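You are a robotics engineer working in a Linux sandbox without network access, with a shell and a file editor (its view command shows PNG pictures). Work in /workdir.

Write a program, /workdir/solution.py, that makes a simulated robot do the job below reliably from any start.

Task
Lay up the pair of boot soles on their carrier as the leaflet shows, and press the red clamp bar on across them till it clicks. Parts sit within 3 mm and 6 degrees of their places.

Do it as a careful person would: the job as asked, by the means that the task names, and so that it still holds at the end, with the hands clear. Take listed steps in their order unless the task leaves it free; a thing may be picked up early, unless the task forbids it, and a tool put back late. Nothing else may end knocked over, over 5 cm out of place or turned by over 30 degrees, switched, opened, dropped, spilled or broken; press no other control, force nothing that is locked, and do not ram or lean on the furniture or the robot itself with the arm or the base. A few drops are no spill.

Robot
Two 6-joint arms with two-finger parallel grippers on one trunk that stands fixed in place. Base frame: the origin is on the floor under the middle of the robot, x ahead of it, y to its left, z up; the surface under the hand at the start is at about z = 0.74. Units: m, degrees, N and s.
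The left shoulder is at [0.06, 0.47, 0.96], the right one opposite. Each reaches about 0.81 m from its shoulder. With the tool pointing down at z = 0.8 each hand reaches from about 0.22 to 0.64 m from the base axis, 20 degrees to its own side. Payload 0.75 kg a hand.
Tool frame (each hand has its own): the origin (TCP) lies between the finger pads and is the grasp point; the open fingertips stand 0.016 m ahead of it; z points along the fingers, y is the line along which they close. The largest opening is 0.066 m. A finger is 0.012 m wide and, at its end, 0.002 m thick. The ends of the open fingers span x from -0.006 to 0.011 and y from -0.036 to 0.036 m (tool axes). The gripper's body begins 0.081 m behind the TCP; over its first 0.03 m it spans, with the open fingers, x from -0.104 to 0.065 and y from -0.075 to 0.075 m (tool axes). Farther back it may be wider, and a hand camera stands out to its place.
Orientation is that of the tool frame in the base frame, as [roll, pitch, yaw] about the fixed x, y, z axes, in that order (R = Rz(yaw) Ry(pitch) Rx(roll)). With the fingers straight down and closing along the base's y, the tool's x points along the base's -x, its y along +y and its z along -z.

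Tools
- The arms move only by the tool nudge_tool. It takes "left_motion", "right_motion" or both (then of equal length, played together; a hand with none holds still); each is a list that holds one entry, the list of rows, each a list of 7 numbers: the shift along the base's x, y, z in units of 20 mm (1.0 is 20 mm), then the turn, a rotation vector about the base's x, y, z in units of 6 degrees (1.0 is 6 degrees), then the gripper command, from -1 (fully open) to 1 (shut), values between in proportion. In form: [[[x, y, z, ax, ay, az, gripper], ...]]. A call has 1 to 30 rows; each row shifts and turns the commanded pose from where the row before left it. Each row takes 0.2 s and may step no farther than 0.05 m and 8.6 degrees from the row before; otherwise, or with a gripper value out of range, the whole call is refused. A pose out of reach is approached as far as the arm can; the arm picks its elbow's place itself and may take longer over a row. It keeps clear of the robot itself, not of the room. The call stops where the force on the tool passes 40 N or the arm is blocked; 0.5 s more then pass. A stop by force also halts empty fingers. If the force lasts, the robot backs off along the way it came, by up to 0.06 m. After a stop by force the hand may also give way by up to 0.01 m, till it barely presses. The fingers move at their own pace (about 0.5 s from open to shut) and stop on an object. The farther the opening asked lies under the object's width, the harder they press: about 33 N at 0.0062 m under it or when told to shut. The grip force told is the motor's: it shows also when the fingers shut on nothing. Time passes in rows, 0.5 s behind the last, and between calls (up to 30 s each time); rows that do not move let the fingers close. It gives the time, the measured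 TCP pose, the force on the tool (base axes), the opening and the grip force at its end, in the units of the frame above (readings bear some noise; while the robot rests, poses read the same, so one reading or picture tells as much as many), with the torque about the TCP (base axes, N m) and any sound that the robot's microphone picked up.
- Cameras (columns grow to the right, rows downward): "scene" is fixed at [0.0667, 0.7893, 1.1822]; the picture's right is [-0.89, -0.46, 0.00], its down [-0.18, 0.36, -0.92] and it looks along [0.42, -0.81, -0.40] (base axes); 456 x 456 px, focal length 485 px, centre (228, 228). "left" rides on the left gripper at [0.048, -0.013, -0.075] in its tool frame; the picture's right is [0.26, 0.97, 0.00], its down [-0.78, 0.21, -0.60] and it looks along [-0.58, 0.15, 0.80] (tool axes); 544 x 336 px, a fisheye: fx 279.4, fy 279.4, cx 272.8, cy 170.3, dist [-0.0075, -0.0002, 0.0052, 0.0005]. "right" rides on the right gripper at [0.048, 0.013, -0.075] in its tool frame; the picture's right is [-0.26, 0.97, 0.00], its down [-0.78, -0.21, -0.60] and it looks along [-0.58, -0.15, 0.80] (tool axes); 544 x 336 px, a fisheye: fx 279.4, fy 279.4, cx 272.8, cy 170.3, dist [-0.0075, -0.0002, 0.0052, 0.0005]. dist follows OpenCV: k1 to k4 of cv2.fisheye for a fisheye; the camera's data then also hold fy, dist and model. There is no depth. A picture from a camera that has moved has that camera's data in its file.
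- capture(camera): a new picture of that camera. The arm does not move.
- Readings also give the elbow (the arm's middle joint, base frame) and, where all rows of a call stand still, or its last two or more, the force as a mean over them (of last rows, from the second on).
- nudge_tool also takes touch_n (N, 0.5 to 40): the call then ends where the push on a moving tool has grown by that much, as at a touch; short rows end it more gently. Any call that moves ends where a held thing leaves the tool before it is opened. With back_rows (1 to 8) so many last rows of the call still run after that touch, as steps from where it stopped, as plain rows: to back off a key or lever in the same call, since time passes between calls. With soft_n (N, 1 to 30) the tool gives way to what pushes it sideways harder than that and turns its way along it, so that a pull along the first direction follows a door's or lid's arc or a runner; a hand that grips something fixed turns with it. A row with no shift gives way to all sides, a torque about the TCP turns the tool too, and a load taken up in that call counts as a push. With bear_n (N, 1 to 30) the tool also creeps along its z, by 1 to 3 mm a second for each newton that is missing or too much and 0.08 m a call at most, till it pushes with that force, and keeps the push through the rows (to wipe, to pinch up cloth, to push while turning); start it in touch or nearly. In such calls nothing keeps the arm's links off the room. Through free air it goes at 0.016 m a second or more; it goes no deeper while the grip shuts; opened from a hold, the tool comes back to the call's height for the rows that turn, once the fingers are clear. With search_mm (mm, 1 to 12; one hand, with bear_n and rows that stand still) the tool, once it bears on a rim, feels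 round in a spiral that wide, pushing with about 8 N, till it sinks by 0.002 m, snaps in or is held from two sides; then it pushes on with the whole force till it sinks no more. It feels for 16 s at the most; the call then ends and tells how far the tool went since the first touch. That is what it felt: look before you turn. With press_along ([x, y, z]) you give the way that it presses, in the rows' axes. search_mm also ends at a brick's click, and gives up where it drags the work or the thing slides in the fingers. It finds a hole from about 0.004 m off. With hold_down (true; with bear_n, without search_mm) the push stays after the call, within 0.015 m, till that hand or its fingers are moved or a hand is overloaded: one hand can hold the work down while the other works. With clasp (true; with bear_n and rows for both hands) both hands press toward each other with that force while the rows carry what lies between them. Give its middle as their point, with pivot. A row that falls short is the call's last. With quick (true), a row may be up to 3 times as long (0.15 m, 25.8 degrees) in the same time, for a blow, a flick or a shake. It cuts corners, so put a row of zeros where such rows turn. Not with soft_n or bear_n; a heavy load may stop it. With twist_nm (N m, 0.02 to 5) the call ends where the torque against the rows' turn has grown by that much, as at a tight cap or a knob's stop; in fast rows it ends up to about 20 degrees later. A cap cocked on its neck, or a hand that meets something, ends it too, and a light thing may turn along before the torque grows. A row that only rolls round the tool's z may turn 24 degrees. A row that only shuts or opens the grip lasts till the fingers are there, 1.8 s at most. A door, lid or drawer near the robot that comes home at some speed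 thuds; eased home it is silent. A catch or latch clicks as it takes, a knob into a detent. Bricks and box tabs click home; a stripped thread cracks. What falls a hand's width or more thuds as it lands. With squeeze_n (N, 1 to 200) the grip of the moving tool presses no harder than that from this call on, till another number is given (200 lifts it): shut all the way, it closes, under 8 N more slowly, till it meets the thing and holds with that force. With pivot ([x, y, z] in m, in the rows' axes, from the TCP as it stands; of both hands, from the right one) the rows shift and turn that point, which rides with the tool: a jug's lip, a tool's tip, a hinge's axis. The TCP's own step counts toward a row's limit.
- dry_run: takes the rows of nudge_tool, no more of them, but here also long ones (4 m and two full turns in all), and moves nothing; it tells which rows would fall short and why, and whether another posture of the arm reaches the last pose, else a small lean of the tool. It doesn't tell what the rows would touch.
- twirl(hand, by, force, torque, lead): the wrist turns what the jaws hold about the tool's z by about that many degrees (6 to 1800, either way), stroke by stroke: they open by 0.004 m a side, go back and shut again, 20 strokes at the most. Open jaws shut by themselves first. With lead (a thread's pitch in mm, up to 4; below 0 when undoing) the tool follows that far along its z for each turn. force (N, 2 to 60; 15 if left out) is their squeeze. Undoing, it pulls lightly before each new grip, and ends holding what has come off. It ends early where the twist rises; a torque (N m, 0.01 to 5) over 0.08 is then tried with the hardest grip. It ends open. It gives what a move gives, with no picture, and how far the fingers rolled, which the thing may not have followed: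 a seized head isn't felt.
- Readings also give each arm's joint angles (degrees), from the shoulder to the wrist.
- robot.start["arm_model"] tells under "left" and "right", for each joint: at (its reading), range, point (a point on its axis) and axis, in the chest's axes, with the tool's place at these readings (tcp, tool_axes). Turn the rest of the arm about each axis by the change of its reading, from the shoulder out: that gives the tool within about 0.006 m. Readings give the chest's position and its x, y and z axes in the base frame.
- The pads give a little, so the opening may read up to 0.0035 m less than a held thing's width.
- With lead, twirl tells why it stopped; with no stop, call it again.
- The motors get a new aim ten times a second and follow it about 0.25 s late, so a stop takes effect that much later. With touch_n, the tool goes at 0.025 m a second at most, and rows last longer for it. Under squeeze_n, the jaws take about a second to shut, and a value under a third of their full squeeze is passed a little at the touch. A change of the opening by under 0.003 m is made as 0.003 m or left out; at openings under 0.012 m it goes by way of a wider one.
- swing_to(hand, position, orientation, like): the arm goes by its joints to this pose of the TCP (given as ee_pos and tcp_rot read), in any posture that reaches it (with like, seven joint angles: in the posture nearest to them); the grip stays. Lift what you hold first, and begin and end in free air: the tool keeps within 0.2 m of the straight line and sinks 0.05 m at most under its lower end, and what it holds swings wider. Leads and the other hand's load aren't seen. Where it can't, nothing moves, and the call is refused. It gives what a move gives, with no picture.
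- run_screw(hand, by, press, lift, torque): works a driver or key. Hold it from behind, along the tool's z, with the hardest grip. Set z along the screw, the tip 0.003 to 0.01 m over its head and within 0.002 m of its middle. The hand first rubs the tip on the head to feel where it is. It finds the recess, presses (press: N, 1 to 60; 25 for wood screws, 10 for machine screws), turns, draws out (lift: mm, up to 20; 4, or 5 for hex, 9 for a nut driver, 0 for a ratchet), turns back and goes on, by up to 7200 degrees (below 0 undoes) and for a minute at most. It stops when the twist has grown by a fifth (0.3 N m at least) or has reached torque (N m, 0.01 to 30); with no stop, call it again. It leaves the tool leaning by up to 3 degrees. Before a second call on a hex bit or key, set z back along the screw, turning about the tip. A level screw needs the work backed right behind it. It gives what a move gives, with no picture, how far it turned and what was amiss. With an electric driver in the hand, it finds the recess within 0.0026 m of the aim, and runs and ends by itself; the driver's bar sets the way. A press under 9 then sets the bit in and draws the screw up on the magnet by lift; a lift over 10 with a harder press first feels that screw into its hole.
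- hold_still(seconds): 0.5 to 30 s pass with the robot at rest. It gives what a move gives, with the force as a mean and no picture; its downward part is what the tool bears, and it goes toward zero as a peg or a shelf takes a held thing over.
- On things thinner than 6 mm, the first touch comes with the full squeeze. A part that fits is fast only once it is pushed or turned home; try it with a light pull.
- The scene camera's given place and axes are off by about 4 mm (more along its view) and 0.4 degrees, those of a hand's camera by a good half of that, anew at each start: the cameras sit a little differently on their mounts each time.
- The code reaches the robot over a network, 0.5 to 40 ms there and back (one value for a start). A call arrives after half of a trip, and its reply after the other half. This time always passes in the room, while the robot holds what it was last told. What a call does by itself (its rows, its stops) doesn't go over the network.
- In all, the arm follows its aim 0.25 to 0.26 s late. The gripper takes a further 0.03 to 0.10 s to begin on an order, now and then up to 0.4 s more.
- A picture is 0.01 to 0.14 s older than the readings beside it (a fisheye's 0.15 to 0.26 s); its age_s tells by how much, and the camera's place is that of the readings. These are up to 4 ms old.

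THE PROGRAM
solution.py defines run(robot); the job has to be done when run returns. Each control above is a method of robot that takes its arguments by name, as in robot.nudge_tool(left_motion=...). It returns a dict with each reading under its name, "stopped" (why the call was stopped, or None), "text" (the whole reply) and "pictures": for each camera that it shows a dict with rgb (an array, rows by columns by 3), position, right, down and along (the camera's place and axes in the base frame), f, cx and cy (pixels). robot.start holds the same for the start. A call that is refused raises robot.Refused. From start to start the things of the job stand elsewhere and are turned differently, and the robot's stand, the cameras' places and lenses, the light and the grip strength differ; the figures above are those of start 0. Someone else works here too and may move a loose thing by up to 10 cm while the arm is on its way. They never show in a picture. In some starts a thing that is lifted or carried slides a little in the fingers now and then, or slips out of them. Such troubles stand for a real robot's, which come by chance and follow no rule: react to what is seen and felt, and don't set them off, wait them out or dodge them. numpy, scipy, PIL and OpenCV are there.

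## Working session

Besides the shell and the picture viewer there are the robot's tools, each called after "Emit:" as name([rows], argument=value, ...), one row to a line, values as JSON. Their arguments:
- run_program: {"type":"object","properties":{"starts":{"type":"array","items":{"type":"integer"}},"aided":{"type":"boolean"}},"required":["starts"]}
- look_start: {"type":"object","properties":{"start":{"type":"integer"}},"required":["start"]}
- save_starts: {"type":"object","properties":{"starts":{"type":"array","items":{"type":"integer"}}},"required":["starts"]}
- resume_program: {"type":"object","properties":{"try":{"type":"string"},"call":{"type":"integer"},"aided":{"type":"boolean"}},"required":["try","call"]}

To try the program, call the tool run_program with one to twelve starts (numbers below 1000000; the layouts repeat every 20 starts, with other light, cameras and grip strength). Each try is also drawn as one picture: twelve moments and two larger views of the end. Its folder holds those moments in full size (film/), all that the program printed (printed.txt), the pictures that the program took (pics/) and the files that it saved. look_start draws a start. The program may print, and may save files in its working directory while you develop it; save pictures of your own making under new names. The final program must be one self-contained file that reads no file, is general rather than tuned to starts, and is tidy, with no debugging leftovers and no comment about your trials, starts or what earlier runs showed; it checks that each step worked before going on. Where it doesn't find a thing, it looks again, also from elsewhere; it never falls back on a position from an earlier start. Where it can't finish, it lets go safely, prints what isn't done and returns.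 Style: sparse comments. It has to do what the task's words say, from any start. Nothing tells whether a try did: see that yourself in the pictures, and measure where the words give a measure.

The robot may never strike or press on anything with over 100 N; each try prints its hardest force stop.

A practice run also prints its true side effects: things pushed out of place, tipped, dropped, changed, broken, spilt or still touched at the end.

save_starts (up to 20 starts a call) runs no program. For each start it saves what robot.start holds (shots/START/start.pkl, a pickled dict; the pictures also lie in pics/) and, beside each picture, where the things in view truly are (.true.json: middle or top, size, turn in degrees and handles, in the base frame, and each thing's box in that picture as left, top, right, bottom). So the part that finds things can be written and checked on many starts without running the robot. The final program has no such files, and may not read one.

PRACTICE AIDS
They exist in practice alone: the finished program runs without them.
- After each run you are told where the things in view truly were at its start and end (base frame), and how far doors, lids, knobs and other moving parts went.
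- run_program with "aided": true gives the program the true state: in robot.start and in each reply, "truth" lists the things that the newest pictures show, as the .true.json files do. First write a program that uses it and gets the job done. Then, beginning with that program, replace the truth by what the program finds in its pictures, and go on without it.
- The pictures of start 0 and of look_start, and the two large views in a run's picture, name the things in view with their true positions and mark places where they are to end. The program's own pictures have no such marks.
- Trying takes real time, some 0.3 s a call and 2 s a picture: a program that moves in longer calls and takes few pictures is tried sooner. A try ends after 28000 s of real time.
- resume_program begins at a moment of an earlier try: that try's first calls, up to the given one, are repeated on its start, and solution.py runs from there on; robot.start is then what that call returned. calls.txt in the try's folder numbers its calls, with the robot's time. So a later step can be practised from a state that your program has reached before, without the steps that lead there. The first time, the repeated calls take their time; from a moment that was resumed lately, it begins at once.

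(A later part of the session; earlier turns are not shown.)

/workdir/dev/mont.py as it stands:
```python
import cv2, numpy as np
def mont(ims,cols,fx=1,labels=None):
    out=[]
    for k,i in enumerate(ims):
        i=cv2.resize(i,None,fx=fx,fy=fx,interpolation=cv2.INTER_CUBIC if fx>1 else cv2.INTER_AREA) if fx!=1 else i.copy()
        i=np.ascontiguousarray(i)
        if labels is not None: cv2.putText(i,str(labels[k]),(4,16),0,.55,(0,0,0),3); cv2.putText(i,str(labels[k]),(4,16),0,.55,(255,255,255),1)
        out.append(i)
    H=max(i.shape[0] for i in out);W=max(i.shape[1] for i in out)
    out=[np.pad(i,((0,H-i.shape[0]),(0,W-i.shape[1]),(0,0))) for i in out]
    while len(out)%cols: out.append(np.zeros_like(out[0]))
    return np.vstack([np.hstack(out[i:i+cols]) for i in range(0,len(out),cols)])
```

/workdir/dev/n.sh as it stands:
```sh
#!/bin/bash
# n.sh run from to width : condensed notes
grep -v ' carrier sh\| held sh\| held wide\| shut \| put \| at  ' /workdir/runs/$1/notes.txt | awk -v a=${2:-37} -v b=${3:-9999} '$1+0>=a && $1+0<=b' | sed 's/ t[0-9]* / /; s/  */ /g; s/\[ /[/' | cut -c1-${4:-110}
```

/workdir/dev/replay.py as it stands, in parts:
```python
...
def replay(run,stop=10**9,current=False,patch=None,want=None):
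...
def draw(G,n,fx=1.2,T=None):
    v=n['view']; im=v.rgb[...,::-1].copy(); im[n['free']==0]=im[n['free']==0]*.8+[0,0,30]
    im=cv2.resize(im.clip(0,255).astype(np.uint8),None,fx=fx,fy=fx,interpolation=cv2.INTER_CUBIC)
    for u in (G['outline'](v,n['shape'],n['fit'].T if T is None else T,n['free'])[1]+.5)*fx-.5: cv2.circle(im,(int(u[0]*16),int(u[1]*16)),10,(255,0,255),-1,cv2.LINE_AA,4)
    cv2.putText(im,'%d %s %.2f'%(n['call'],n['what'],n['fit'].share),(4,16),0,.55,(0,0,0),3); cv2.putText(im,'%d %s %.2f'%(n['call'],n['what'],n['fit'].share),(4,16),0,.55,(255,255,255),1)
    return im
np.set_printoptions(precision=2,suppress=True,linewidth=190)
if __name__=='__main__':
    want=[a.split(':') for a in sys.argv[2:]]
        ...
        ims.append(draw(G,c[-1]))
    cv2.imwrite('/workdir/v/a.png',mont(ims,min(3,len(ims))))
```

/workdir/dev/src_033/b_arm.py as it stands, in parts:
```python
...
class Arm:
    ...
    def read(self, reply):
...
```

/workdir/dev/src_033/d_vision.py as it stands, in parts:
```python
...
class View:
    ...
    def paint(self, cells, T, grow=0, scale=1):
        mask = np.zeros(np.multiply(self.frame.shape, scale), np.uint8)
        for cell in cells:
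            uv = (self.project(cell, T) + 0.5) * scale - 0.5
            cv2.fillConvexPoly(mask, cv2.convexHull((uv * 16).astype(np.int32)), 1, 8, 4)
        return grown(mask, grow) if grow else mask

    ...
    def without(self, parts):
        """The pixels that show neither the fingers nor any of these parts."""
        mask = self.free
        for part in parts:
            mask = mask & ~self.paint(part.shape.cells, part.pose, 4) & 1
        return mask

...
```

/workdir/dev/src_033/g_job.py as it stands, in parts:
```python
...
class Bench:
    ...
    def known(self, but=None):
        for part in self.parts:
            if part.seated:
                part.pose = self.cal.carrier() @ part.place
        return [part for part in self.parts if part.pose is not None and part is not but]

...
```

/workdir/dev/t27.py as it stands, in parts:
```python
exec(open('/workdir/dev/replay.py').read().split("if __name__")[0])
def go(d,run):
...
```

Emit:
run_program(starts=[241,243,244,246,247,248,254,255,256,257,258,259], aided=true)

```text
start 241: the program ran to its end; ended at 1167 s after 514 calls; force stops 0; side effects: none; picture: runs/033_start241/film.png
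truly, at the start (base frame, m): sole carrier middle [0.538, -0.05, 0.769], turned -90.0 degrees; heel counter middle [0.396, 0.161, 0.775], turned 35.0 degrees; toe guard middle [0.69, 0.163, 0.765], turned 176.0 degrees; heel cushion middle [0.498, 0.131, 0.754], turned -25.0 degrees; nylon shank middle [0.56, 0.228, 0.754], turned -94.0 degrees; forefoot pad middle [0.583, 0.15, 0.754], turned -90.0 degrees; left insole middle [0.537, -0.429, 0.763], turned -90.0 degrees; heel counter middle [0.43, -0.272, 0.775], turned 78.0 degrees; toe guard middle [0.714, -0.285, 0.764], turned -98.0 degrees; heel cushion middle [0.532, -0.279, 0.754], turned 85.0 degrees; nylon shank middle [0.528, -0.328, 0.754], turned -90.0 degrees; forefoot pad middle [0.619, -0.246, 0.754], turned -176.0 degrees; right insole middle [0.537, 0.329, 0.763], turned -90.0 degrees; clamp bar middle [0.573, -0.514, 0.756], turned -178.0 degrees; sole parts board middle [0.538, -0.36, 0.75], turned -90.0 degrees; sole parts board middle [0.538, 0.24, 0.75], turned -90.0 degrees
truly, at the end (base frame, m): sole carrier middle [0.513, -0.056, 0.769], turned -91.0 degrees; heel counter middle [0.396, 0.019, 0.798], turned -90.0 degrees; toe guard middle [0.63, 0.001, 0.789], turned -97.0 degrees; left insole middle [0.512, 0.008, 0.784], turned -91.0 degrees; heel counter middle [0.394, -0.128, 0.798], turned -91.0 degrees; toe guard middle [0.629, -0.116, 0.789], turned -84.0 degrees; right insole middle [0.511, -0.121, 0.784], turned -91.0 degrees; clamp bar middle [0.513, -0.056, 0.794], turned 90.0 degrees; sole parts board middle [0.538, -0.36, 0.75], turned -90.0 degrees; sole parts board middle [0.538, 0.24, 0.75], turned -90.0 degrees; orange t-shirt middle [0.556, -0.748, 0.784], its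 own corners (two of the hem, then the upper outer ends) [[0.65, -0.739, 0.744], [0.546, -0.767, 0.742], [0.637, -0.619, 0.752], [0.625, -0.807, 0.741]], the middle of its top edge [0.446, -0.715, 0.744], 12% lying open
Both soles are laid up and the clamp bar has clicked.

start 243: the program ran to its end; ended at 1226 s after 551 calls; force stops 0; side effects: none; picture: runs/033_start243/film.png
truly, at the start (base frame, m): sole carrier middle [0.488, 0.1, 0.769], turned -90.0 degrees; heel counter middle [0.342, 0.3, 0.775], turned -149.0 degrees; toe guard middle [0.632, 0.324, 0.766], turned -73.0 degrees; heel cushion middle [0.449, 0.28, 0.754], turned 79.0 degrees; nylon shank middle [0.494, 0.377, 0.754], turned 117.0 degrees; forefoot pad middle [0.533, 0.3, 0.754], turned -90.0 degrees; left insole middle [0.487, -0.279, 0.763], turned -90.0 degrees; heel counter middle [0.377, -0.15, 0.775], turned -178.0 degrees; toe guard middle [0.613, -0.108, 0.766], turned -90.0 degrees; heel cushion middle [0.43, -0.077, 0.754], turned -42.0 degrees; nylon shank middle [0.652, -0.22, 0.754], turned 172.0 degrees; forefoot pad middle [0.533, -0.1, 0.754], turned -90.0 degrees; right insole middle [0.487, 0.479, 0.763], turned -90.0 degrees; clamp bar middle [0.5, -0.363, 0.756], turned -1.0 degrees; sole parts board middle [0.488, 0.39, 0.75], turned -90.0 degrees; sole parts board middle [0.488, -0.21, 0.75], turned -90.0 degrees
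truly, at the end (base frame, m): sole carrier middle [0.489, 0.098, 0.769], turned -90.0 degrees; heel counter middle [0.371, 0.172, 0.798], turned -89.0 degrees; toe guard middle [0.606, 0.157, 0.789], turned -97.0 degrees; left insole middle [0.489, 0.164, 0.784], turned -90.0 degrees; heel counter middle [0.371, 0.024, 0.798], turned -90.0 degrees; toe guard middle [0.606, 0.04, 0.789], turned -83.0 degrees; right insole middle [0.489, 0.033, 0.784], turned -90.0 degrees; clamp bar middle [0.489, 0.098, 0.794], turned 90.0 degrees; sole parts board middle [0.488, 0.39, 0.75], turned -90.0 degrees; orange t-shirt middle [0.506, -0.598, 0.784], its own corners (two of the hem, then the upper outer ends) [[0.6, -0.589, 0.744], [0.496, -0.617, 0.742], [0.587, -0.469, 0.752], [0.575, -0.657, 0.741]], the middle of its top edge [0.396, -0.565, 0.744], 12% lying open; sole parts board middle [0.488, -0.21, 0.75], turned -90.0 degrees
Both soles are laid up and the clamp bar has clicked.

start 244: the program ran to its end; ended at 1249 s after 559 calls; force stops 0; side effects: none; picture: runs/033_start244/film.png
truly, at the start (base frame, m): sole carrier middle [0.488, -0.05, 0.769], turned -90.0 degrees; heel counter middle [0.33, 0.181, 0.773], turned -173.0 degrees; toe guard middle [0.613, 0.158, 0.766], turned -90.0 degrees; heel cushion middle [0.458, 0.145, 0.754], turned -90.0 degrees; nylon shank middle [0.478, 0.228, 0.754], turned -90.0 degrees; forefoot pad middle [0.533, 0.15, 0.754], turned -90.0 degrees; left insole middle [0.5, -0.44, 0.763], turned -93.0 degrees; heel counter middle [0.352, -0.256, 0.775], turned 33.0 degrees; toe guard middle [0.661, -0.245, 0.765], turned 177.0 degrees; heel cushion middle [0.479, -0.255, 0.754], turned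 -92.0 degrees; nylon shank middle [0.534, -0.385, 0.754], turned -93.0 degrees; forefoot pad middle [0.554, -0.263, 0.754], turned -92.0 degrees; right insole middle [0.487, 0.329, 0.763], turned -90.0 degrees; clamp bar middle [0.498, -0.513, 0.756], turned 178.0 degrees; sole parts board middle [0.504, -0.371, 0.75], turned -92.0 degrees; sole parts board middle [0.488, 0.24, 0.75], turned -90.0 degrees
truly, at the end (base frame, m): sole carrier middle [0.489, -0.047, 0.769], turned -89.0 degrees; heel counter middle [0.37, 0.025, 0.798], turned -90.0 degrees; toe guard middle [0.605, 0.013, 0.789], turned -96.0 degrees; left insole middle [0.487, 0.017, 0.784], turned -90.0 degrees; heel counter middle [0.372, -0.123, 0.798], turned -89.0 degrees; toe guard middle [0.606, -0.105, 0.789], turned -83.0 degrees; right insole middle [0.488, -0.113, 0.784], turned -89.0 degrees; clamp bar middle [0.489, -0.047, 0.794], turned 91.0 degrees; sole parts board middle [0.504, -0.371, 0.75], turned -92.0 degrees; sole parts board middle [0.495, 0.233, 0.75], turned -89.0 degrees; orange t-shirt middle [0.507, -0.747, 0.784], its own corners (two of the hem, then the upper outer ends) [[0.601, -0.739, 0.744], [0.496, -0.767, 0.742], [0.587, -0.618, 0.752], [0.576, -0.807, 0.741]], the middle of its top edge [0.396, -0.715, 0.744], 12% lying open; edge fence middle [0.593, 0.702, 0.769], turned -180.0 degrees
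Both soles are laid up and the clamp bar has clicked.

start 246: the program ran to its end; ended at 1319 s after 601 calls; force stops 0; side effects: none; picture: runs/033_start246/film.png
truly, at the start (base frame, m): sole carrier middle [0.538, 0.05, 0.769], turned -90.0 degrees; heel counter middle [0.413, 0.271, 0.775], turned 76.0 degrees; toe guard middle [0.663, 0.258, 0.766], turned -90.0 degrees; heel cushion middle [0.508, 0.245, 0.754], turned -90.0 degrees; nylon shank middle [0.528, 0.328, 0.754], turned -90.0 degrees; forefoot pad middle [0.583, 0.25, 0.754], turned -90.0 degrees; left insole middle [0.548, -0.336, 0.763], turned -89.0 degrees; heel counter middle [0.411, -0.162, 0.775], turned -167.0 degrees; toe guard middle [0.693, -0.175, 0.766], turned 117.0 degrees; heel cushion middle [0.525, -0.192, 0.754], turned -54.0 degrees; nylon shank middle [0.442, -0.275, 0.754], turned 86.0 degrees; forefoot pad middle [0.59, -0.156, 0.754], turned -89.0 degrees; right insole middle [0.537, 0.429, 0.763], turned -90.0 degrees; clamp bar middle [0.55, -0.409, 0.756], turned -179.0 degrees; sole parts board middle [0.547, -0.267, 0.75], turned -89.0 degrees; sole parts board middle [0.538, 0.34, 0.75], turned -90.0 degrees
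truly, at the end (base frame, m): sole carrier middle [0.517, 0.052, 0.769], turned -91.0 degrees; heel counter middle [0.4, 0.128, 0.798], turned -92.0 degrees; toe guard middle [0.634, 0.108, 0.789], turned -98.0 degrees; left insole middle [0.517, 0.116, 0.784], turned -91.0 degrees; heel counter middle [0.398, -0.02, 0.798], turned -92.0 degrees; toe guard middle [0.633, -0.009, 0.789], turned -84.0 degrees; right insole middle [0.516, -0.014, 0.784], turned -91.0 degrees; clamp bar middle [0.517, 0.052, 0.794], turned 89.0 degrees; sole parts board middle [0.538, 0.34, 0.75], turned -90.0 degrees; sole parts board middle [0.547, -0.267, 0.75], turned -89.0 degrees; orange t-shirt middle [0.556, -0.648, 0.784], its own corners (two of the hem, then the upper outer ends) [[0.65, -0.639, 0.744], [0.546, -0.667, 0.742], [0.637, -0.519, 0.752], [0.625, -0.707, 0.741]], the middle of its top edge [0.446, -0.615, 0.744], 12% lying open
Both soles are laid up and the clamp bar has clicked.

start 247: the program ran to its end; ended at 1756 s after 652 calls; force stops 0; side effects: none; picture: runs/033_start247/film.png
truly, at the start (base frame, m): sole carrier middle [0.438, 0.0, 0.769], turned -90.0 degrees; heel counter middle [0.318, 0.205, 0.775], turned -90.0 degrees; toe guard middle [0.563, 0.208, 0.766], turned -90.0 degrees; heel cushion middle [0.408, 0.195, 0.754], turned -90.0 degrees; nylon shank middle [0.471, 0.276, 0.754], turned 84.0 degrees; forefoot pad middle [0.483, 0.2, 0.754], turned -90.0 degrees; left insole middle [0.437, -0.379, 0.763], turned -90.0 degrees; heel counter middle [0.324, -0.237, 0.775], turned -78.0 degrees; toe guard middle [0.616, -0.232, 0.764], turned 47.0 degrees; heel cushion middle [0.408, -0.195, 0.754],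 turned -90.0 degrees; nylon shank middle [0.458, -0.261, 0.754], turned 85.0 degrees; forefoot pad middle [0.483, -0.2, 0.754], turned -90.0 degrees; right insole middle [0.437, 0.379, 0.763], turned -90.0 degrees; clamp bar middle [0.438, -0.452, 0.756], turned -180.0 degrees; sole parts board middle [0.438, -0.31, 0.75], turned -90.0 degrees; sole parts board middle [0.438, 0.29, 0.75], turned -90.0 degrees
truly, at the end (base frame, m): sole carrier middle [0.438, 0.0, 0.769], turned -90.0 degrees; heel counter middle [0.318, 0.205, 0.775], turned -90.0 degrees; toe guard middle [0.563, 0.208, 0.766], turned -90.0 degrees; heel cushion middle [0.334, 0.074, 0.777], turned -90.0 degrees; nylon shank middle [0.416, 0.075, 0.777], turned -92.0 degrees; forefoot pad middle [0.483, 0.2, 0.754], turned -90.0 degrees; left insole middle [0.437, -0.379, 0.763], turned -90.0 degrees; heel counter middle [0.324, -0.237, 0.775], turned -78.0 degrees; toe guard middle [0.616, -0.232, 0.764], turned 47.0 degrees; heel cushion middle [0.334, -0.074, 0.777], turned -90.0 degrees; nylon shank middle [0.458, -0.261, 0.754], turned 84.0 degrees; forefoot pad middle [0.545, -0.231, 0.754], turned -88.0 degrees; right insole middle [0.437, 0.379, 0.763], turned -90.0 degrees; clamp bar middle [0.438, -0.452, 0.756], turned 180.0 degrees; sole parts board middle [0.438, -0.31, 0.75], turned -90.0 degrees; sole parts board middle [0.438, 0.29, 0.75], turned -90.0 degrees
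Stopped: there is no way to take the right shank.
Not done: lay the right shank, lay the left forefoot pad, lay the right forefoot pad, lay the left heel counter, lay the right heel counter, lay the left toe guard, lay the right toe guard, lay the left insole, lay the right insole, lay the clamp bar, press the clamp bar on

start 248: the program ran to its end; ended at 1229 s after 553 calls; force stops 0; side effects: none; picture: runs/033_start248/film.png
truly, at the start (base frame, m): sole carrier middle [0.538, 0.0, 0.769], turned -90.0 degrees; heel counter middle [0.405, 0.237, 0.775], turned -18.0 degrees; toe guard middle [0.671, 0.214, 0.766], turned -90.0 degrees; heel cushion middle [0.514, 0.182, 0.754], turned -94.0 degrees; nylon shank middle [0.55, 0.27, 0.754], turned 105.0 degrees; forefoot pad middle [0.591, 0.206, 0.754], turned -90.0 degrees; left insole middle [0.581, -0.403, 0.763], turned -84.0 degrees; heel counter middle [0.443, -0.243, 0.775], turned -84.0 degrees; toe guard middle [0.687, -0.219, 0.766], turned -84.0 degrees; heel cushion middle [0.543, -0.21, 0.754], turned 23.0 degrees; nylon shank middle [0.482, -0.335, 0.754], turned 46.0 degrees; forefoot pad middle [0.606, -0.22, 0.754], turned -84.0 degrees; right insole middle [0.545, 0.386, 0.763], turned -90.0 degrees; clamp bar middle [0.589, -0.476, 0.756], turned -174.0 degrees; sole parts board middle [0.574, -0.334, 0.75], turned -84.0 degrees
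truly, at the end (base frame, m): sole carrier middle [0.514, -0.003, 0.769], turned -90.0 degrees; heel counter middle [0.397, 0.072, 0.798], turned -90.0 degrees; toe guard middle [0.631, 0.055, 0.789], turned -98.0 degrees; left insole middle [0.513, 0.063, 0.784], turned -90.0 degrees; heel counter middle [0.396, -0.076, 0.798], turned -90.0 degrees; toe guard middle [0.63, -0.062, 0.789], turned -83.0 degrees; right insole middle [0.513, -0.068, 0.784], turned -90.0 degrees; clamp bar middle [0.514, -0.003, 0.794], turned -91.0 degrees; sole parts board middle [0.574, -0.334, 0.75], turned -84.0 degrees; sole parts board middle [0.546, 0.296, 0.75], turned -90.0 degrees; orange t-shirt middle [0.556, -0.698, 0.784], its own corners (two of the hem, then the upper outer ends) [[0.65, -0.689, 0.744], [0.546, -0.717, 0.742], [0.637, -0.569, 0.752], [0.625, -0.757, 0.741]], the middle of its top edge [0.446, -0.665, 0.744], 12% lying open
Both soles are laid up and the clamp bar has clicked.

start 254: the program ran to its end; ended at 1435 s after 657 calls; force stops 0; side effects: none; picture: runs/033_start254/film.png
truly, at the start (base frame, m): sole carrier middle [0.488, -0.1, 0.769], turned -90.0 degrees; heel counter middle [0.326, 0.162, 0.775], turned 117.0 degrees; toe guard middle [0.636, 0.115, 0.766], turned -94.0 degrees; heel cushion middle [0.458, 0.095, 0.754], turned -90.0 degrees; nylon shank middle [0.491, 0.174, 0.754], turned 120.0 degrees; forefoot pad middle [0.533, 0.1, 0.754], turned -90.0 degrees; left insole middle [0.5, -0.498, 0.763], turned -85.0 degrees; heel counter middle [0.367, -0.334, 0.775], turned -85.0 degrees; toe guard middle [0.612, -0.317, 0.766], turned -85.0 degrees; heel cushion middle [0.437, -0.311,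 0.754], turned -175.0 degrees; nylon shank middle [0.508, -0.39, 0.754], turned 114.0 degrees; forefoot pad middle [0.531, -0.316, 0.754], turned -85.0 degrees; right insole middle [0.487, 0.279, 0.763], turned -90.0 degrees; clamp bar middle [0.507, -0.571, 0.756], turned -175.0 degrees; sole parts board middle [0.488, 0.19, 0.75], turned -90.0 degrees; sole parts board middle [0.495, -0.429, 0.75], turned -85.0 degrees
truly, at the end (base frame, m): sole carrier middle [0.494, -0.102, 0.769], turned -91.0 degrees; heel counter middle [0.377, -0.027, 0.798], turned -90.0 degrees; toe guard middle [0.611, -0.045, 0.789], turned -97.0 degrees; left insole middle [0.493, -0.038, 0.784], turned -91.0 degrees; heel counter middle [0.375, -0.175, 0.798], turned -90.0 degrees; toe guard middle [0.61, -0.163, 0.789], turned -86.0 degrees; right insole middle [0.492, -0.166, 0.784], turned -91.0 degrees; clamp bar middle [0.494, -0.102, 0.794], turned 90.0 degrees; sole parts board middle [0.495, -0.429, 0.75], turned -85.0 degrees; sole parts board middle [0.488, 0.19, 0.75], turned -90.0 degrees
Both soles are laid up and the clamp bar has clicked.

start 255: the program ran to its end; ended at 1171 s after 529 calls; force stops 0; side effects: none; picture: runs/033_start255/film.png
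truly, at the start (base frame, m): sole carrier middle [0.488, 0.1, 0.769], turned -90.0 degrees; heel counter middle [0.341, 0.334, 0.775], turned -112.0 degrees; toe guard middle [0.613, 0.308, 0.766], turned -90.0 degrees; heel cushion middle [0.458, 0.295, 0.754], turned -90.0 degrees; nylon shank middle [0.488, 0.394, 0.754], turned -121.0 degrees; forefoot pad middle [0.533, 0.3, 0.754], turned -90.0 degrees; left insole middle [0.487, -0.279, 0.763], turned -90.0 degrees; heel counter middle [0.334, -0.111, 0.775], turned -77.0 degrees; toe guard middle [0.647, -0.146, 0.763], turned -47.0 degrees; heel cushion middle [0.418, -0.129, 0.754], turned -15.0 degrees; nylon shank middle [0.478, -0.178, 0.754], turned -90.0 degrees; forefoot pad middle [0.533, -0.1, 0.754], turned -90.0 degrees; right insole middle [0.487, 0.479, 0.763], turned -90.0 degrees; clamp bar middle [0.488, -0.352, 0.756], turned -180.0 degrees; sole parts board middle [0.488, 0.39, 0.75], turned -90.0 degrees; sole parts board middle [0.488, -0.21, 0.75], turned -90.0 degrees
truly, at the end (base frame, m): sole carrier middle [0.489, 0.1, 0.769], turned -90.0 degrees; heel counter middle [0.371, 0.173, 0.798], turned -90.0 degrees; toe guard middle [0.606, 0.158, 0.789], turned -97.0 degrees; left insole middle [0.488, 0.164, 0.784], turned -90.0 degrees; heel counter middle [0.371, 0.026, 0.798], turned -89.0 degrees; toe guard middle [0.606, 0.041, 0.789], turned -84.0 degrees; right insole middle [0.489, 0.035, 0.784], turned -90.0 degrees; clamp bar middle [0.489, 0.1, 0.794], turned -90.0 degrees; sole parts board middle [0.488, 0.39, 0.75], turned -90.0 degrees; orange t-shirt middle [0.506, -0.598, 0.784], its own corners (two of the hem, then the upper outer ends) [[0.6, -0.589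, 0.744], [0.496, -0.617, 0.742], [0.587, -0.469, 0.752], [0.575, -0.657, 0.741]], the middle of its top edge [0.396, -0.565, 0.744], 12% lying open; sole parts board middle [0.488, -0.21, 0.75], turned -90.0 degrees
Both soles are laid up and the clamp bar has clicked.

start 256: the program ran to its end; ended at 1125 s after 484 calls; force stops 0; side effects: none; picture: runs/033_start256/film.png
truly, at the start (base frame, m): sole carrier middle [0.438, -0.05, 0.769], turned -90.0 degrees; heel counter middle [0.318, 0.155, 0.775], turned -90.0 degrees; toe guard middle [0.578, 0.183, 0.766], turned -173.0 degrees; heel cushion middle [0.393, 0.137, 0.754], turned -31.0 degrees; nylon shank middle [0.425, 0.243, 0.754], turned 72.0 degrees; forefoot pad middle [0.483, 0.15, 0.754], turned -90.0 degrees; left insole middle [0.482, -0.452, 0.763], turned -81.0 degrees; heel counter middle [0.301, -0.287, 0.775], turned 22.0 degrees; toe guard middle [0.612, -0.253, 0.764], turned -176.0 degrees; heel cushion middle [0.423, -0.275, 0.754], turned -81.0 degrees; nylon shank middle [0.531, -0.373, 0.754], turned -98.0 degrees; forefoot pad middle [0.498, -0.268, 0.754], turned -81.0 degrees; right insole middle [0.437, 0.329, 0.763], turned -90.0 degrees; clamp bar middle [0.511, -0.529, 0.756], turned 14.0 degrees; sole parts board middle [0.471, -0.384, 0.75], turned -81.0 degrees; sole parts board middle [0.438, 0.24, 0.75], turned -90.0 degrees
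truly, at the end (base frame, m): sole carrier middle [0.438, -0.05, 0.769], turned -90.0 degrees; heel counter middle [0.32, 0.024, 0.798], turned -90.0 degrees; toe guard middle [0.554, 0.008, 0.789], turned -96.0 degrees; left insole middle [0.436, 0.014, 0.784], turned -90.0 degrees; heel counter middle [0.32, -0.124, 0.798], turned -90.0 degrees; toe guard middle [0.555, -0.11, 0.789], turned -84.0 degrees; right insole middle [0.436, -0.116, 0.784], turned -90.0 degrees; clamp bar middle [0.438, -0.05, 0.794], turned -90.0 degrees; sole parts board middle [0.471, -0.384, 0.75], turned -81.0 degrees; sole parts board middle [0.438, 0.24, 0.75], turned -90.0 degrees; orange t-shirt middle [0.456, -0.748, 0.784], its own corners (two of the hem, then the upper outer ends) [[0.55, -0.739, 0.744], [0.446, -0.767, 0.742], [0.537, -0.619, 0.752], [0.525, -0.807, 0.741]], the middle of its top edge [0.346, -0.715, 0.744], 12% lying open; edge fence middle [0.543, 0.702, 0.769], turned -180.0 degrees; polishing cloth middle [0.721, 0.338, 0.761], its own corners [[0.674, 0.294, 0.745], [0.721, 0.248, 0.745], [0.779, 0.383, 0.745], [0.659, 0.352, 0.752]], 22% lying open
Both soles are laid up and the clamp bar has clicked.

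start 257: the program ran to its end; ended at 1298 s after 557 calls; force stops 0; side effects: none; picture: runs/033_start257/film.png
truly, at the start (base frame, m): sole carrier middle [0.588, -0.05, 0.769], turned -90.0 degrees; heel counter middle [0.472, 0.206, 0.775], turned 63.0 degrees; toe guard middle [0.713, 0.158, 0.766], turned -90.0 degrees; heel cushion middle [0.558, 0.145, 0.754], turned -90.0 degrees; nylon shank middle [0.609, 0.241, 0.754], turned -166.0 degrees; forefoot pad middle [0.633, 0.15, 0.754], turned -90.0 degrees; left insole middle [0.604, -0.44, 0.763], turned -90.0 degrees; heel counter middle [0.483, -0.25, 0.775], turned -3.0 degrees; toe guard middle [0.747, -0.297, 0.766], turned -103.0 degrees; heel cushion middle [0.576, -0.255, 0.754], turned -90.0 degrees; nylon shank middle [0.535, -0.345, 0.754], turned -110.0 degrees; forefoot pad middle [0.651, -0.261, 0.754], turned -90.0 degrees; right insole middle [0.587, 0.329, 0.763], turned -90.0 degrees; clamp bar middle [0.604, -0.513, 0.756], turned 180.0 degrees; sole parts board middle [0.588, 0.24, 0.75], turned -90.0 degrees; sole parts board middle [0.605, -0.371, 0.75], turned -90.0 degrees
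truly, at the end (base frame, m): sole carrier middle [0.554, -0.05, 0.769], turned -91.0 degrees; heel counter middle [0.438, 0.025, 0.798], turned -91.0 degrees; toe guard middle [0.672, 0.008, 0.789], turned -98.0 degrees; left insole middle [0.555, 0.014, 0.784], turned -90.0 degrees; heel counter middle [0.436, -0.123, 0.798], turned -91.0 degrees; toe guard middle [0.67, -0.11, 0.789], turned -84.0 degrees; right insole middle [0.552, -0.115, 0.784], turned -91.0 degrees; clamp bar middle [0.554, -0.05, 0.794], turned 89.0 degrees; sole parts board middle [0.605, -0.371, 0.75], turned -90.0 degrees; sole parts board middle [0.588, 0.24, 0.75], turned -90.0 degrees
Both soles are laid up and the clamp bar has clicked.

start 258: the program ran to its end; ended at 1376 s after 631 calls; force stops 0; side effects: none; picture: runs/033_start258/film.png
truly, at the start (base frame, m): sole carrier middle [0.538, 0.05, 0.769], turned -90.0 degrees; heel counter middle [0.418, 0.255, 0.775], turned -90.0 degrees; toe guard middle [0.663, 0.258, 0.766], turned -90.0 degrees; heel cushion middle [0.513, 0.237, 0.754], turned 44.0 degrees; nylon shank middle [0.528, 0.328, 0.754], turned -90.0 degrees; forefoot pad middle [0.583, 0.25, 0.754], turned -90.0 degrees; left insole middle [0.576, -0.354, 0.763], turned -90.0 degrees; heel counter middle [0.414, -0.172, 0.773], turned 11.0 degrees; toe guard middle [0.703, -0.184, 0.766], turned -90.0 degrees; heel cushion middle [0.547, -0.17, 0.754], turned -90.0 degrees; nylon shank middle [0.522, -0.268, 0.754], turned 131.0 degrees; forefoot pad middle [0.622, -0.175, 0.754], turned -90.0 degrees; right insole middle [0.537, 0.429, 0.763], turned -90.0 degrees; clamp bar middle [0.577, -0.427, 0.756], turned 180.0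 degrees; sole parts board middle [0.538, 0.34, 0.75], turned -90.0 degrees; sole parts board middle [0.577, -0.285, 0.75], turned -90.0 degrees
truly, at the end (base frame, m): sole carrier middle [0.506, 0.056, 0.769], turned -89.0 degrees; heel counter middle [0.387, 0.129, 0.798], turned -88.0 degrees; toe guard middle [0.622, 0.117, 0.789], turned -95.0 degrees; left insole middle [0.506, 0.121, 0.784], turned -89.0 degrees; heel counter middle [0.39, -0.019, 0.798], turned -89.0 degrees; toe guard middle [0.624, 0.0, 0.789], turned -82.0 degrees; right insole middle [0.506, -0.008, 0.784], turned -89.0 degrees; clamp bar middle [0.506, 0.056, 0.794], turned 91.0 degrees; sole parts board middle [0.538, 0.34, 0.75], turned -90.0 degrees; sole parts board middle [0.577, -0.285, 0.75], turned -90.0 degrees; orange t-shirt middle [0.556, -0.648, 0.784], its own corners (two of the hem, then the upper outer ends) [[0.65, -0.639, 0.744], [0.546, -0.667, 0.742], [0.637, -0.519, 0.752], [0.625, -0.707, 0.741]], the middle of its top edge [0.446, -0.615, 0.744], 12% lying open
Both soles are laid up and the clamp bar has clicked.

start 259: the program ran to its end; ended at 1124 s after 504 calls; force stops 0; side effects: none; picture: runs/033_start259/film.png
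truly, at the start (base frame, m): sole carrier middle [0.488, -0.05, 0.769], turned -90.0 degrees; heel counter middle [0.349, 0.226, 0.775], turned 96.0 degrees; toe guard middle [0.613, 0.158, 0.766], turned -90.0 degrees; heel cushion middle [0.389, 0.129, 0.754], turned 142.0 degrees; nylon shank middle [0.525, 0.214, 0.754], turned 75.0 degrees; forefoot pad middle [0.533, 0.15, 0.754], turned -90.0 degrees; left insole middle [0.488, -0.429, 0.763], turned -90.0 degrees; heel counter middle [0.325, -0.285, 0.775], turned 108.0 degrees; toe guard middle [0.661, -0.292, 0.763], turned -5.0 degrees; heel cushion middle [0.454, -0.269, 0.754], turned -169.0 degrees; nylon shank middle [0.44, -0.348, 0.754], turned -106.0 degrees; forefoot pad middle [0.533, -0.25, 0.754], turned -90.0 degrees; right insole middle [0.487, 0.329, 0.763], turned -90.0 degrees; clamp bar middle [0.421, -0.528, 0.754], turned 170.0 degrees; sole parts board middle [0.488, 0.24, 0.75], turned -90.0 degrees; sole parts board middle [0.488, -0.36, 0.75], turned -90.0 degrees
truly, at the end (base frame, m): sole carrier middle [0.489, -0.049, 0.769], turned -90.0 degrees; heel counter middle [0.371, 0.025, 0.798], turned -90.0 degrees; toe guard middle [0.605, 0.009, 0.789], turned -97.0 degrees; left insole middle [0.487, 0.015, 0.784], turned -90.0 degrees; heel counter middle [0.371, -0.123, 0.798], turned -90.0 degrees; toe guard middle [0.605, -0.108, 0.789], turned -84.0 degrees; right insole middle [0.488, -0.114, 0.784], turned -90.0 degrees; clamp bar middle [0.489, -0.049, 0.794], turned 90.0 degrees; sole parts board middle [0.488, -0.36, 0.75], turned -90.0 degrees; sole parts board middle [0.488, 0.24, 0.75], turned -90.0 degrees; orange t-shirt middle [0.507, -0.747, 0.784],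 its own corners (two of the hem, then the upper outer ends) [[0.601, -0.739, 0.744], [0.496, -0.767, 0.742], [0.587, -0.618, 0.752], [0.576, -0.807, 0.741]], the middle of its top edge [0.396, -0.715, 0.744], 12% lying open; edge fence middle [0.593, 0.702, 0.769], turned -180.0 degrees
Both soles are laid up and the clamp bar has clicked.
```

```bash
cd /workdir; python3 dev/s.py '033*' | fold -w 230; python3 dev/fin.py '033*'; dev/n.sh 033_start247 120 260 150 | head -70
```

```text
== 033_start241
 | 36 reach | 40 post | 47 lehecu l10 p4. | 94 rihecu r10 p1. | 116 lesh l20 p2. | 147 rish r10 p1. | 170 lefopa l35 p1. | 200 rifopa r25 p1. | 225 leheco l10 p1. | 248 riheco r10 p2. | 281 letogu l35 p1 l40 p3. | 349 ritogu r40 p
1 i[-1.4 1.0 1.5 w0.6]..... i[-0.2 -0.3 2.8 w0.8]... i[2.6 -0.1 -2.1 w0.8] | 391 lein r-20 p2. | 421 riin l40 p1 r0 p1... | 478 clba r15 p1. | 500 reach 15 {505 snap} 25.
== 033_start243
36 lehecu l10 p1. | 62 rihecu r10 p1. | 85 lesh l15 p1. | 107 rish r35 p1. | 129 lefopa l10 p1. | 158 rifopa r15 p1 r40 p1. | 208 leheco l10 p1. | 231 riheco r10 p1. | 258 letogu l20 p6. | 322 ritogu r40 p2........... | 370 lein r
35(9.5) <381 SLIP>......... i[2.8 -0.8 -1.7 w0.8] r0(15.3) p1 r-30(10.7) p1 l0 p1. | 473 riin l-10 p1... | 512 clba r30 p1. | 535 reach 15 {542 snap} 25.
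== 033_start244
36 lehecu l10 <49 the fingers missed the left heel cushion> l10 l10 p7. | 148 rihecu r10 p1. | 170 lesh l15 p1. | 196 rish r10(26.9) <209 the fingers missed the right shank> r20(28.1) <226 SLIP>. | 240 lefopa l35 p1. | 268 rifopa 
r20 p1. | 299 leheco l10 p2. | 327 riheco r10 p1. | 354 letogu l40 p2. | 396 ritogu r35 p1...... i[-0.1 0.1 2.5 w0.8].... | 440 lein r-20 p1. | 462 riin l30 p1 r0 p1... | 521 clba r15 p1. | 545 reach 15 {550 snap} 25.
== 033_start246
 | 36 reach | 41 post | 48 lehecu l10 p1. | 75 rihecu r10 p2. | 115 lesh l10 l10 p1. | 151 rish r15 p4. | 222 lefopa l25 p1. | 248 rifopa r25 p1 r40 p1. | 291 leheco l10 p1. | 316 riheco r10 p4. | 364 letogu l35 p1. | 384 ritogu r
-40(16.2) p1 r45 p1.......... i[3.0 -0.5 -1.2 w0.7] | 436 lein r30(10.3) p1 l0 p1. | 478 riin l-20 p1 l30 p1... | 536 clba r10 p1 r40 p2. | 585 reach 15 {592 snap} 25.
== 033_start247
36 lehecu l10 p1. | 62 rihecu r10 p1. | 88 lesh l15 p1. | 112 rish r10 r10 r10 r10 r10 <189 there is no way to take the right shank> r10 r10 r10 r10 r10 <255 there is no way to take the right shank> r10 r10 r10 r10 r10 <321 there 
is no way to take the right shank> r10 r10 r10 r10 r10 <387 there is no way to take the right shank> r10 r10 r10 r10 r10 <453 there is no way to take the right shank> r10 r10 r10 r10 r10 <519 there is no way to take the right shan
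k> r10 r10 r10 r10 r10 <585 there is no way to take the right shank> r10 r10 r10 r10 r10 <651 there is no way to take the right shank>
== 033_start248
 | 37 reach | 41 post | 48 lehecu l10 p1. | 68 rihecu r10 p2. | 113 lesh l15 p2. | 147 rish r10 p2. | 189 lefopa l30 p1. | 210 rifopa r30 p1. | 235 leheco l10 p1. | 255 riheco r10 p2. | 286 letogu l40 p1. | 311 ritogu r35 p1......
..... | 353 lein r-25(11.1) p1 l0 p1. | 399 riin l25 p1 r0 p1. | 447 reach | 451 post... | 473 clba r25 <484 SLIP>... r20 p1. | 538 reach 15 25 {544 snap} 30.
== 033_start254
36 lehecu l10 p5. | 99 rihecu r10 p3. | 151 lesh l25 p1. | 179 rish r10 p1. | 209 lefopa l20 p1 r35 l20 p1 r30 p2. | 307 rifopa r10 p1. | 336 leheco l10 p1. | 358 riheco r10 p1.. | 390 letogu l35 p1 r30 p1. | 429 ritogu r20 p5 i[-
1.2 -1.5 6.3 w0.8] i[-0.7 -1.4 6.8 w0.8] <481 the right toe guard does not sit in its place> r35 p1...... i[2.9 -1.4 -3.1 w0.9].... | 520 lein r-10 p2. | 556 riin l40 p1 r5 p1.... | 617 clba r20 p1. | 643 reach 15 {648 snap} 25.
== 033_start255
36 lehecu l10 p2. | 71 rihecu r10 p1. | 103 lesh l15 p4. | 157 rish r25 p2. | 190 lefopa l10 p1. | 215 rifopa r20 p1 l35 p1. | 269 leheco l10 p1. | 290 riheco r10 p1. | 314 letogu l20 p3. | 347 ritogu r35 p1 l35 p1 i[0.4 0.7 2.3 w
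0.8]..... i[-0.0 -0.2 3.0 w0.7].... | 404 lein r35(10.1) p1 l0 p1. | 452 riin l-10 p1... | 488 clba r30 p1. | 513 reach 15 {520 snap} 25.
== 033_start256
36 lehecu l10 p1. | 64 rihecu r10 r10 p1. | 97 lesh l15 p4. | 158 rish r15 p1. | 180 lefopa l25 p1. | 209 rifopa r10 p1. | 229 leheco l10 p2. | 258 riheco r10 p1. | 281 letogu l25 p1 l35 p1. | 325 ritogu r20 p1.......... i[2.9 -1.
0 -1.3 w0.8] | 362 lein r15 p1. | 386 riin l20 p1 r0 p1.... | 446 clba r15 p1. | 470 reach 15 {475 snap} 25.
== 033_start257
 | 36 reach | 40 post | 47 lehecu l10 p2. | 82 rihecu r10 p1. | 104 lesh l25 p1. | 132 rish r10 <142 SLIP>. | 156 lefopa l25(9.5) p1 l40 p1. | 199 rifopa r25 p1. | 230 leheco l10 p1. | 251 riheco r10 p1. | 272 letogu l40(9.2) p1 l
45 p1. | 317 ritogu r40 p1 i[0.5 1.8 3.2 w0.7]...... i[1.1 -0.7 2.8 w0.8].... | 360 lein r0 p1 r30 p2. | 415 riin l40(9.5) p1 r0 p1. | 458 reach | 462 post... | 484 clba r30 r10 p1 r30 p1. | 543 reach 15 {548 snap} 25.
== 033_start258
 | 36 reach | 42 post | 49 lehecu l10 p1. | 70 rihecu r10 p2. | 100 lesh l10 p7 i[3.0 0.1 4.7 w0.8] i[2.7 -0.8 2.0 w0.7] <184 the left shank does not sit in its place> l10 p1. | 217 rish r20 p1. | 245 lefopa l25 p1. | 269 rifopa r
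40 p1. | 300 leheco l10 p1. | 321 riheco r10 p1. | 343 letogu l30 p1. | 371 ritogu r35 p1 r45 p7... i[-0.7 -0.4 1.9 w0.9]....... | 473 lein r25 p1 l5 p1. | 515 riin l-20 p1... | 561 clba r10 r20 p1 r40 p1. | 615 reach 15 {622 snap
} 25.
== 033_start259
36 lehecu l10 p7. | 118 rihecu r10 p1. | 148 lesh l10 p1. | 173 rish r10 p1. | 197 lefopa l35 p1. | 220 rifopa r20 p2. | 245 leheco l10 p1. | 270 riheco r10 p1. | 294 letogu l40 p1. | 323 ritogu r40 p1 r25 p1........... | 379 lein
 r-20 p1. | 403 riin l30 p1 r0 p1... | 462 clba r10 p1. | 489 reach 15 {494 snap} 25.
033_start241 
033_start243 
033_start244 
033_start246 
033_start247 rsha MISSING lpad MISSING rpad MISSING lcou MISSING rcou MISSING lgua MISSING rgua MISSING lins MISSING rins MISSING  bar MISSING
033_start248 
033_start254 
033_start255 
033_start256 
033_start257 
033_start258 lins(2.1 -0.0 0.0 y0 t0 @630)
033_start259 
122 clamp bar sh0.90 n612 [1.47 -0.74 -0.66 -0.2 0.18 -0.09 0.9 0.27]
122 clamp bar sh0.90 n612 [-1.05 1.76 8.33 -0.2 0.18 -0.09 0.9 0.27]
122 clamp bar sh0.73 n612 [-7.43 -0.72 -0.55 -0.37 0.2 -0.08 0.73 0.42]
126 clamp bar sh0.89 n336 [-0.44 1.04 0.44 0.55 0.21 0.12 0.89 0.52]
126 clamp bar sh0.80 n303 [-0.48 0.76 0.82 -19.53 -0.06 0.08 0.8 70.82]
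126 plan right shank right 0.2 10
129 GONE clamp bar
135 clamp bar sh0.88 n611 [0.74 -1. 0.65 -0.25 0.28 -0.11 0.88 0.38]
135 clamp bar sh0.74 n612 [-7.36 1.51 0.72 -0.35 0.33 -0.12 0.74 0.48]
135 clamp bar sh0.88 n612 [-1.82 -1. 9.63 -0.27 0.29 -0.12 0.88 0.39]
139 clamp bar sh0.88 n333 [-0.66 0.89 -1.36 0.42 0.13 0.11 0.88 0.45]
139 clamp bar sh0.80 n302 [-0.25 0.78 0.71 -19.57 -0.04 0.08 0.8 70.58]
139 plan right shank right 0.2 10
142 GONE right forefoot pad
148 right forefoot pad sh0.92 n283 [0.73 -1.28 0.74 0.34 0.33 1.74 0.92 0.47]
148 right forefoot pad sh0.67 n279 [0.97 0.57 1.73 -0.18 -0.23 -7.47 0.67 0.29]
148 right forefoot pad sh0.92 n283 [-1.77 -1.28 9.71 0.34 0.32 1.74 0.92 0.47]
152 right forefoot pad sh0.93 n192 [-0.11 0.37 -0.03 0.21 0.55 -0.27 0.93 1.04]
152 right forefoot pad sh0.25 n181 [-0.04 -5.99 0.92 0.08 -0.14 -2.93 0.25 90.64]
152 GONE clamp bar
159 clamp bar sh0.97 n578 [0.01 -0.69 -0.22 0.11 0.1 -0.06 0.97 0.15]
159 clamp bar sh0.97 n578 [-2.49 -0.69 8.76 0.12 0.1 -0.06 0.97 0.15]
159 clamp bar sh0.79 n573 [-2.82 -0.71 -0.13 0.16 0.13 -0.07 0.79 0.2 ]
163 clamp bar sh0.92 n311 [-0.77 0.62 -0.42 -0.01 0.11 0.04 0.92 0.24]
163 clamp bar sh0.83 n290 [0.17 -0.62 2.23 14.01 0.08 -0.07 0.83 104.11]
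163 plan right shank right 0.2 10
166 GONE clamp bar
172 clamp bar sh0.92 n612 [1.23 -0.69 0.07 0.02 0.16 -0.11 0.92 0.16]
172 clamp bar sh0.92 n612 [-1.26 1.81 9.06 0.01 0.16 -0.11 0.92 0.16]
172 clamp bar sh0.76 n610 [-7.45 -0.69 0.19 -0.07 0.17 -0.12 0.76 0.18]
176 clamp bar sh0.87 n333 [-0.96 0.88 -0.7 0.44 0.09 0.1 0.87 0.52]
176 clamp bar sh0.80 n306 [-0.35 0.75 0.87 -19.64 -0.07 0.01 0.8 70.82]
176 plan right shank right 0.2 10
179 GONE clamp bar
185 clamp bar sh0.95 n610 [0.12 -0.53 -0.29 0.1 0.16 -0.08 0.95 0.18]
185 clamp bar sh0.95 n612 [0.12 1.97 8.7 0.11 0.15 -0.08 0.95 0.19]
185 clamp bar sh0.79 n611 [8.31 -0.52 -0.16 0.05 0.16 -0.08 0.79 0.17]
189 clamp bar sh0.89 n335 [-0.58 0.3 0.4 0.56 0.24 0.05 0.89 0.78]
189 clamp bar sh0.79 n304 [-1.88 0.67 1.41 -18.78 -0.06 0.07 0.79 71.9 ]
189 TROUBLE there is no way to take the right shank
191 plan right shank right 0.2 10
193 GONE clamp bar
199 clamp bar sh0.94 n607 [0.81 -0.41 -0.11 0.11 0.14 -0.1 0.94 0.18]
199 clamp bar sh0.94 n606 [-1.69 -0.41 8.88 0.12 0.14 -0.1 0.94 0.19]
199 clamp bar sh0.75 n606 [-6.6 -0.43 -0. -0.03 0.14 -0.1 0.75 0.15]
203 clamp bar sh0.86 n337 [-0.68 0.73 -0.33 0.32 0.08 0.11 0.86 0.49]
203 clamp bar sh0.81 n303 [0.22 0.75 0.79 -20.16 0.03 0.03 0.81 70.28]
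203 plan right shank right 0.2 10
206 GONE clamp bar
212 clamp bar sh0.95 n611 [0.65 -0.71 -0.13 0.1 0.1 -0.08 0.95 0.14]
212 clamp bar sh0.95 n611 [-1.84 1.79 8.87 0.1 0.1 -0.08 0.95 0.15]
212 clamp bar sh0.75 n608 [-4.08 -0.72 -0.04 0.11 0.14 -0.08 0.75 0.18]
216 clamp bar sh0.88 n336 [-0.62 0.73 -0.06 0.45 0.13 0.06 0.88 0.6 ]
216 clamp bar sh0.81 n301 [-0.74 0.77 0.75 -20.09 -0.05 0.02 0.81 70.46]
216 plan right shank right 0.2 10
219 GONE clamp bar
225 clamp bar sh0.94 n612 [0.67 -0.7 -0.05 0.1 0.14 -0.08 0.94 0.17]
225 clamp bar sh0.94 n612 [-1.82 1.8 8.95 0.1 0.14 -0.08 0.94 0.17]
225 clamp bar sh0.73 n611 [-0.19 -0.67 0.13 0.05 0.12 -0.1 0.73 0.13]
229 clamp bar sh0.97 n290 [-0.36 0.66 -0.86 -0.5 0.13 0.02 0.97 0.49]
229 clamp bar sh0.82 n264 [-2.76 0.03 0.98 -31.07 -0.06 0.11 0.82 58.53]
229 plan right shank right 0.2 10
232 GONE clamp bar
238 clamp bar sh0.95 n610 [0.49 -0.78 -0.53 -0.06 0.13 -0.11 0.95 0.14]
238 clamp bar sh0.95 n610 [-2.01 1.72 8.46 -0.05 0.13 -0.11 0.95 0.14]
238 clamp bar sh0.75 n612 [0.51 -0.74 -0.37 -0.04 0.11 -0.12 0.75 0.11]
242 clamp bar sh0.88 n336 [-0.69 1.3 0.95 0.59 0.27 0.06 0.88 0.66]
242 clamp bar sh0.79 n302 [0.62 0.7 1.13 -18.95 -0.02 0.07 0.79 71.59]
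242 plan right shank right 0.2 10
245 GONE clamp bar
```

```bash
cd /workdir; cat > dev/t28.py <<'E'
exec(open('/workdir/dev/replay.py').read().split("if __name__")[0])
ims=[]
def patch(G):
    g=G['Bench'].gone
    def gone(s,part,view):
        r=g(s,part,view)
        if r:
            like=G['covered'](view,part.shape,part.colour,part.pose,view.without(s.known(part))); print(part.name,len(like),like.mean())
            ims.append(draw(G,dict(view=view,free=view.without(s.known(part)),shape=part.shape,fit=type('F',(),dict(T=part.pose,share=like.mean())),call=0,what=part.name)))
            m=(view.paint(part.shape.cells,part.pose)&view.free).view(bool); print(np.percentile(view.rgb[m],[10,50,90],axis=0),view.white)
        return r
    G['Bench'].gone=gone
replay(sys.argv[1],int(sys.argv[2]),patch=patch,want=[])
cv2.imwrite('/workdir/v/a.png',mont(ims[-2:],2))
E
python3 dev/t28.py 033_start247 143; grep -c GONE runs/03[013]*/notes.txt | tr '\n' ' '
```

```text
clamp bar 1394 0.06928731
[[ 58.  19.  11.]
 [ 72.  88.  67.]
 [136. 131. 117.]] [1.09 1.01 0.9 ]
clamp bar 1383 0.10575577
[[ 69.  24.  15.]
 [ 85. 105.  80.]
 [159. 153. 137.]] [1.09 1.01 0.9 ]
right forefoot pad 7220 0.0
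[[118.  96.  72.]
 [148. 120.  89.]
 [167. 139. 103.]] [1.09 1.01 0.9 ]
clamp bar 1529 0.093489215
[[ 63.2  22.   13. ]
 [ 79.   98.   75. ]
 [151.  144.  128. ]] [1.09 1.01 0.9 ]
runs/030_start140/notes.txt:0 runs/030_start141/notes.txt:0 runs/030_start143/notes.txt:0 runs/030_start146/notes.txt:0 runs/030_start147/notes.txt:0 runs/030_start148/notes.txt:0 runs/030_start153/notes.txt:0 runs/030_start154/notes.txt:0 runs/030_start157/notes.txt:0 runs/030_start158/notes.txt:0 runs/030_start177/notes.txt:2 runs/030_start197/notes.txt:1 runs/031_start144/notes.txt:0 runs/031_start155/notes.txt:1 runs/031_start156/notes.txt:0 runs/031_start159/notes.txt:2 runs/031_start161/notes.txt:2 runs/031_start163/notes.txt:0 runs/031_start166/notes.txt:0 runs/031_start168/notes.txt:0 runs/031_start173/notes.txt:0 runs/031_start178/notes.txt:0 runs/031_start217/notes.txt:0 runs/031_start237/notes.txt:1 runs/033_start241/notes.txt:0 runs/033_start243/notes.txt:0 runs/033_start244/notes.txt:1 runs/033_start246/notes.txt:0 runs/033_start247/notes.txt:41 runs/033_start248/notes.txt:0 runs/033_start254/notes.txt:0 runs/033_start255/notes.txt:0 runs/033_start256/notes.txt:0 runs/033_start257/notes.txt:0 runs/033_start258/notes.txt:0 runs/033_start259/notes.txt:0 
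```

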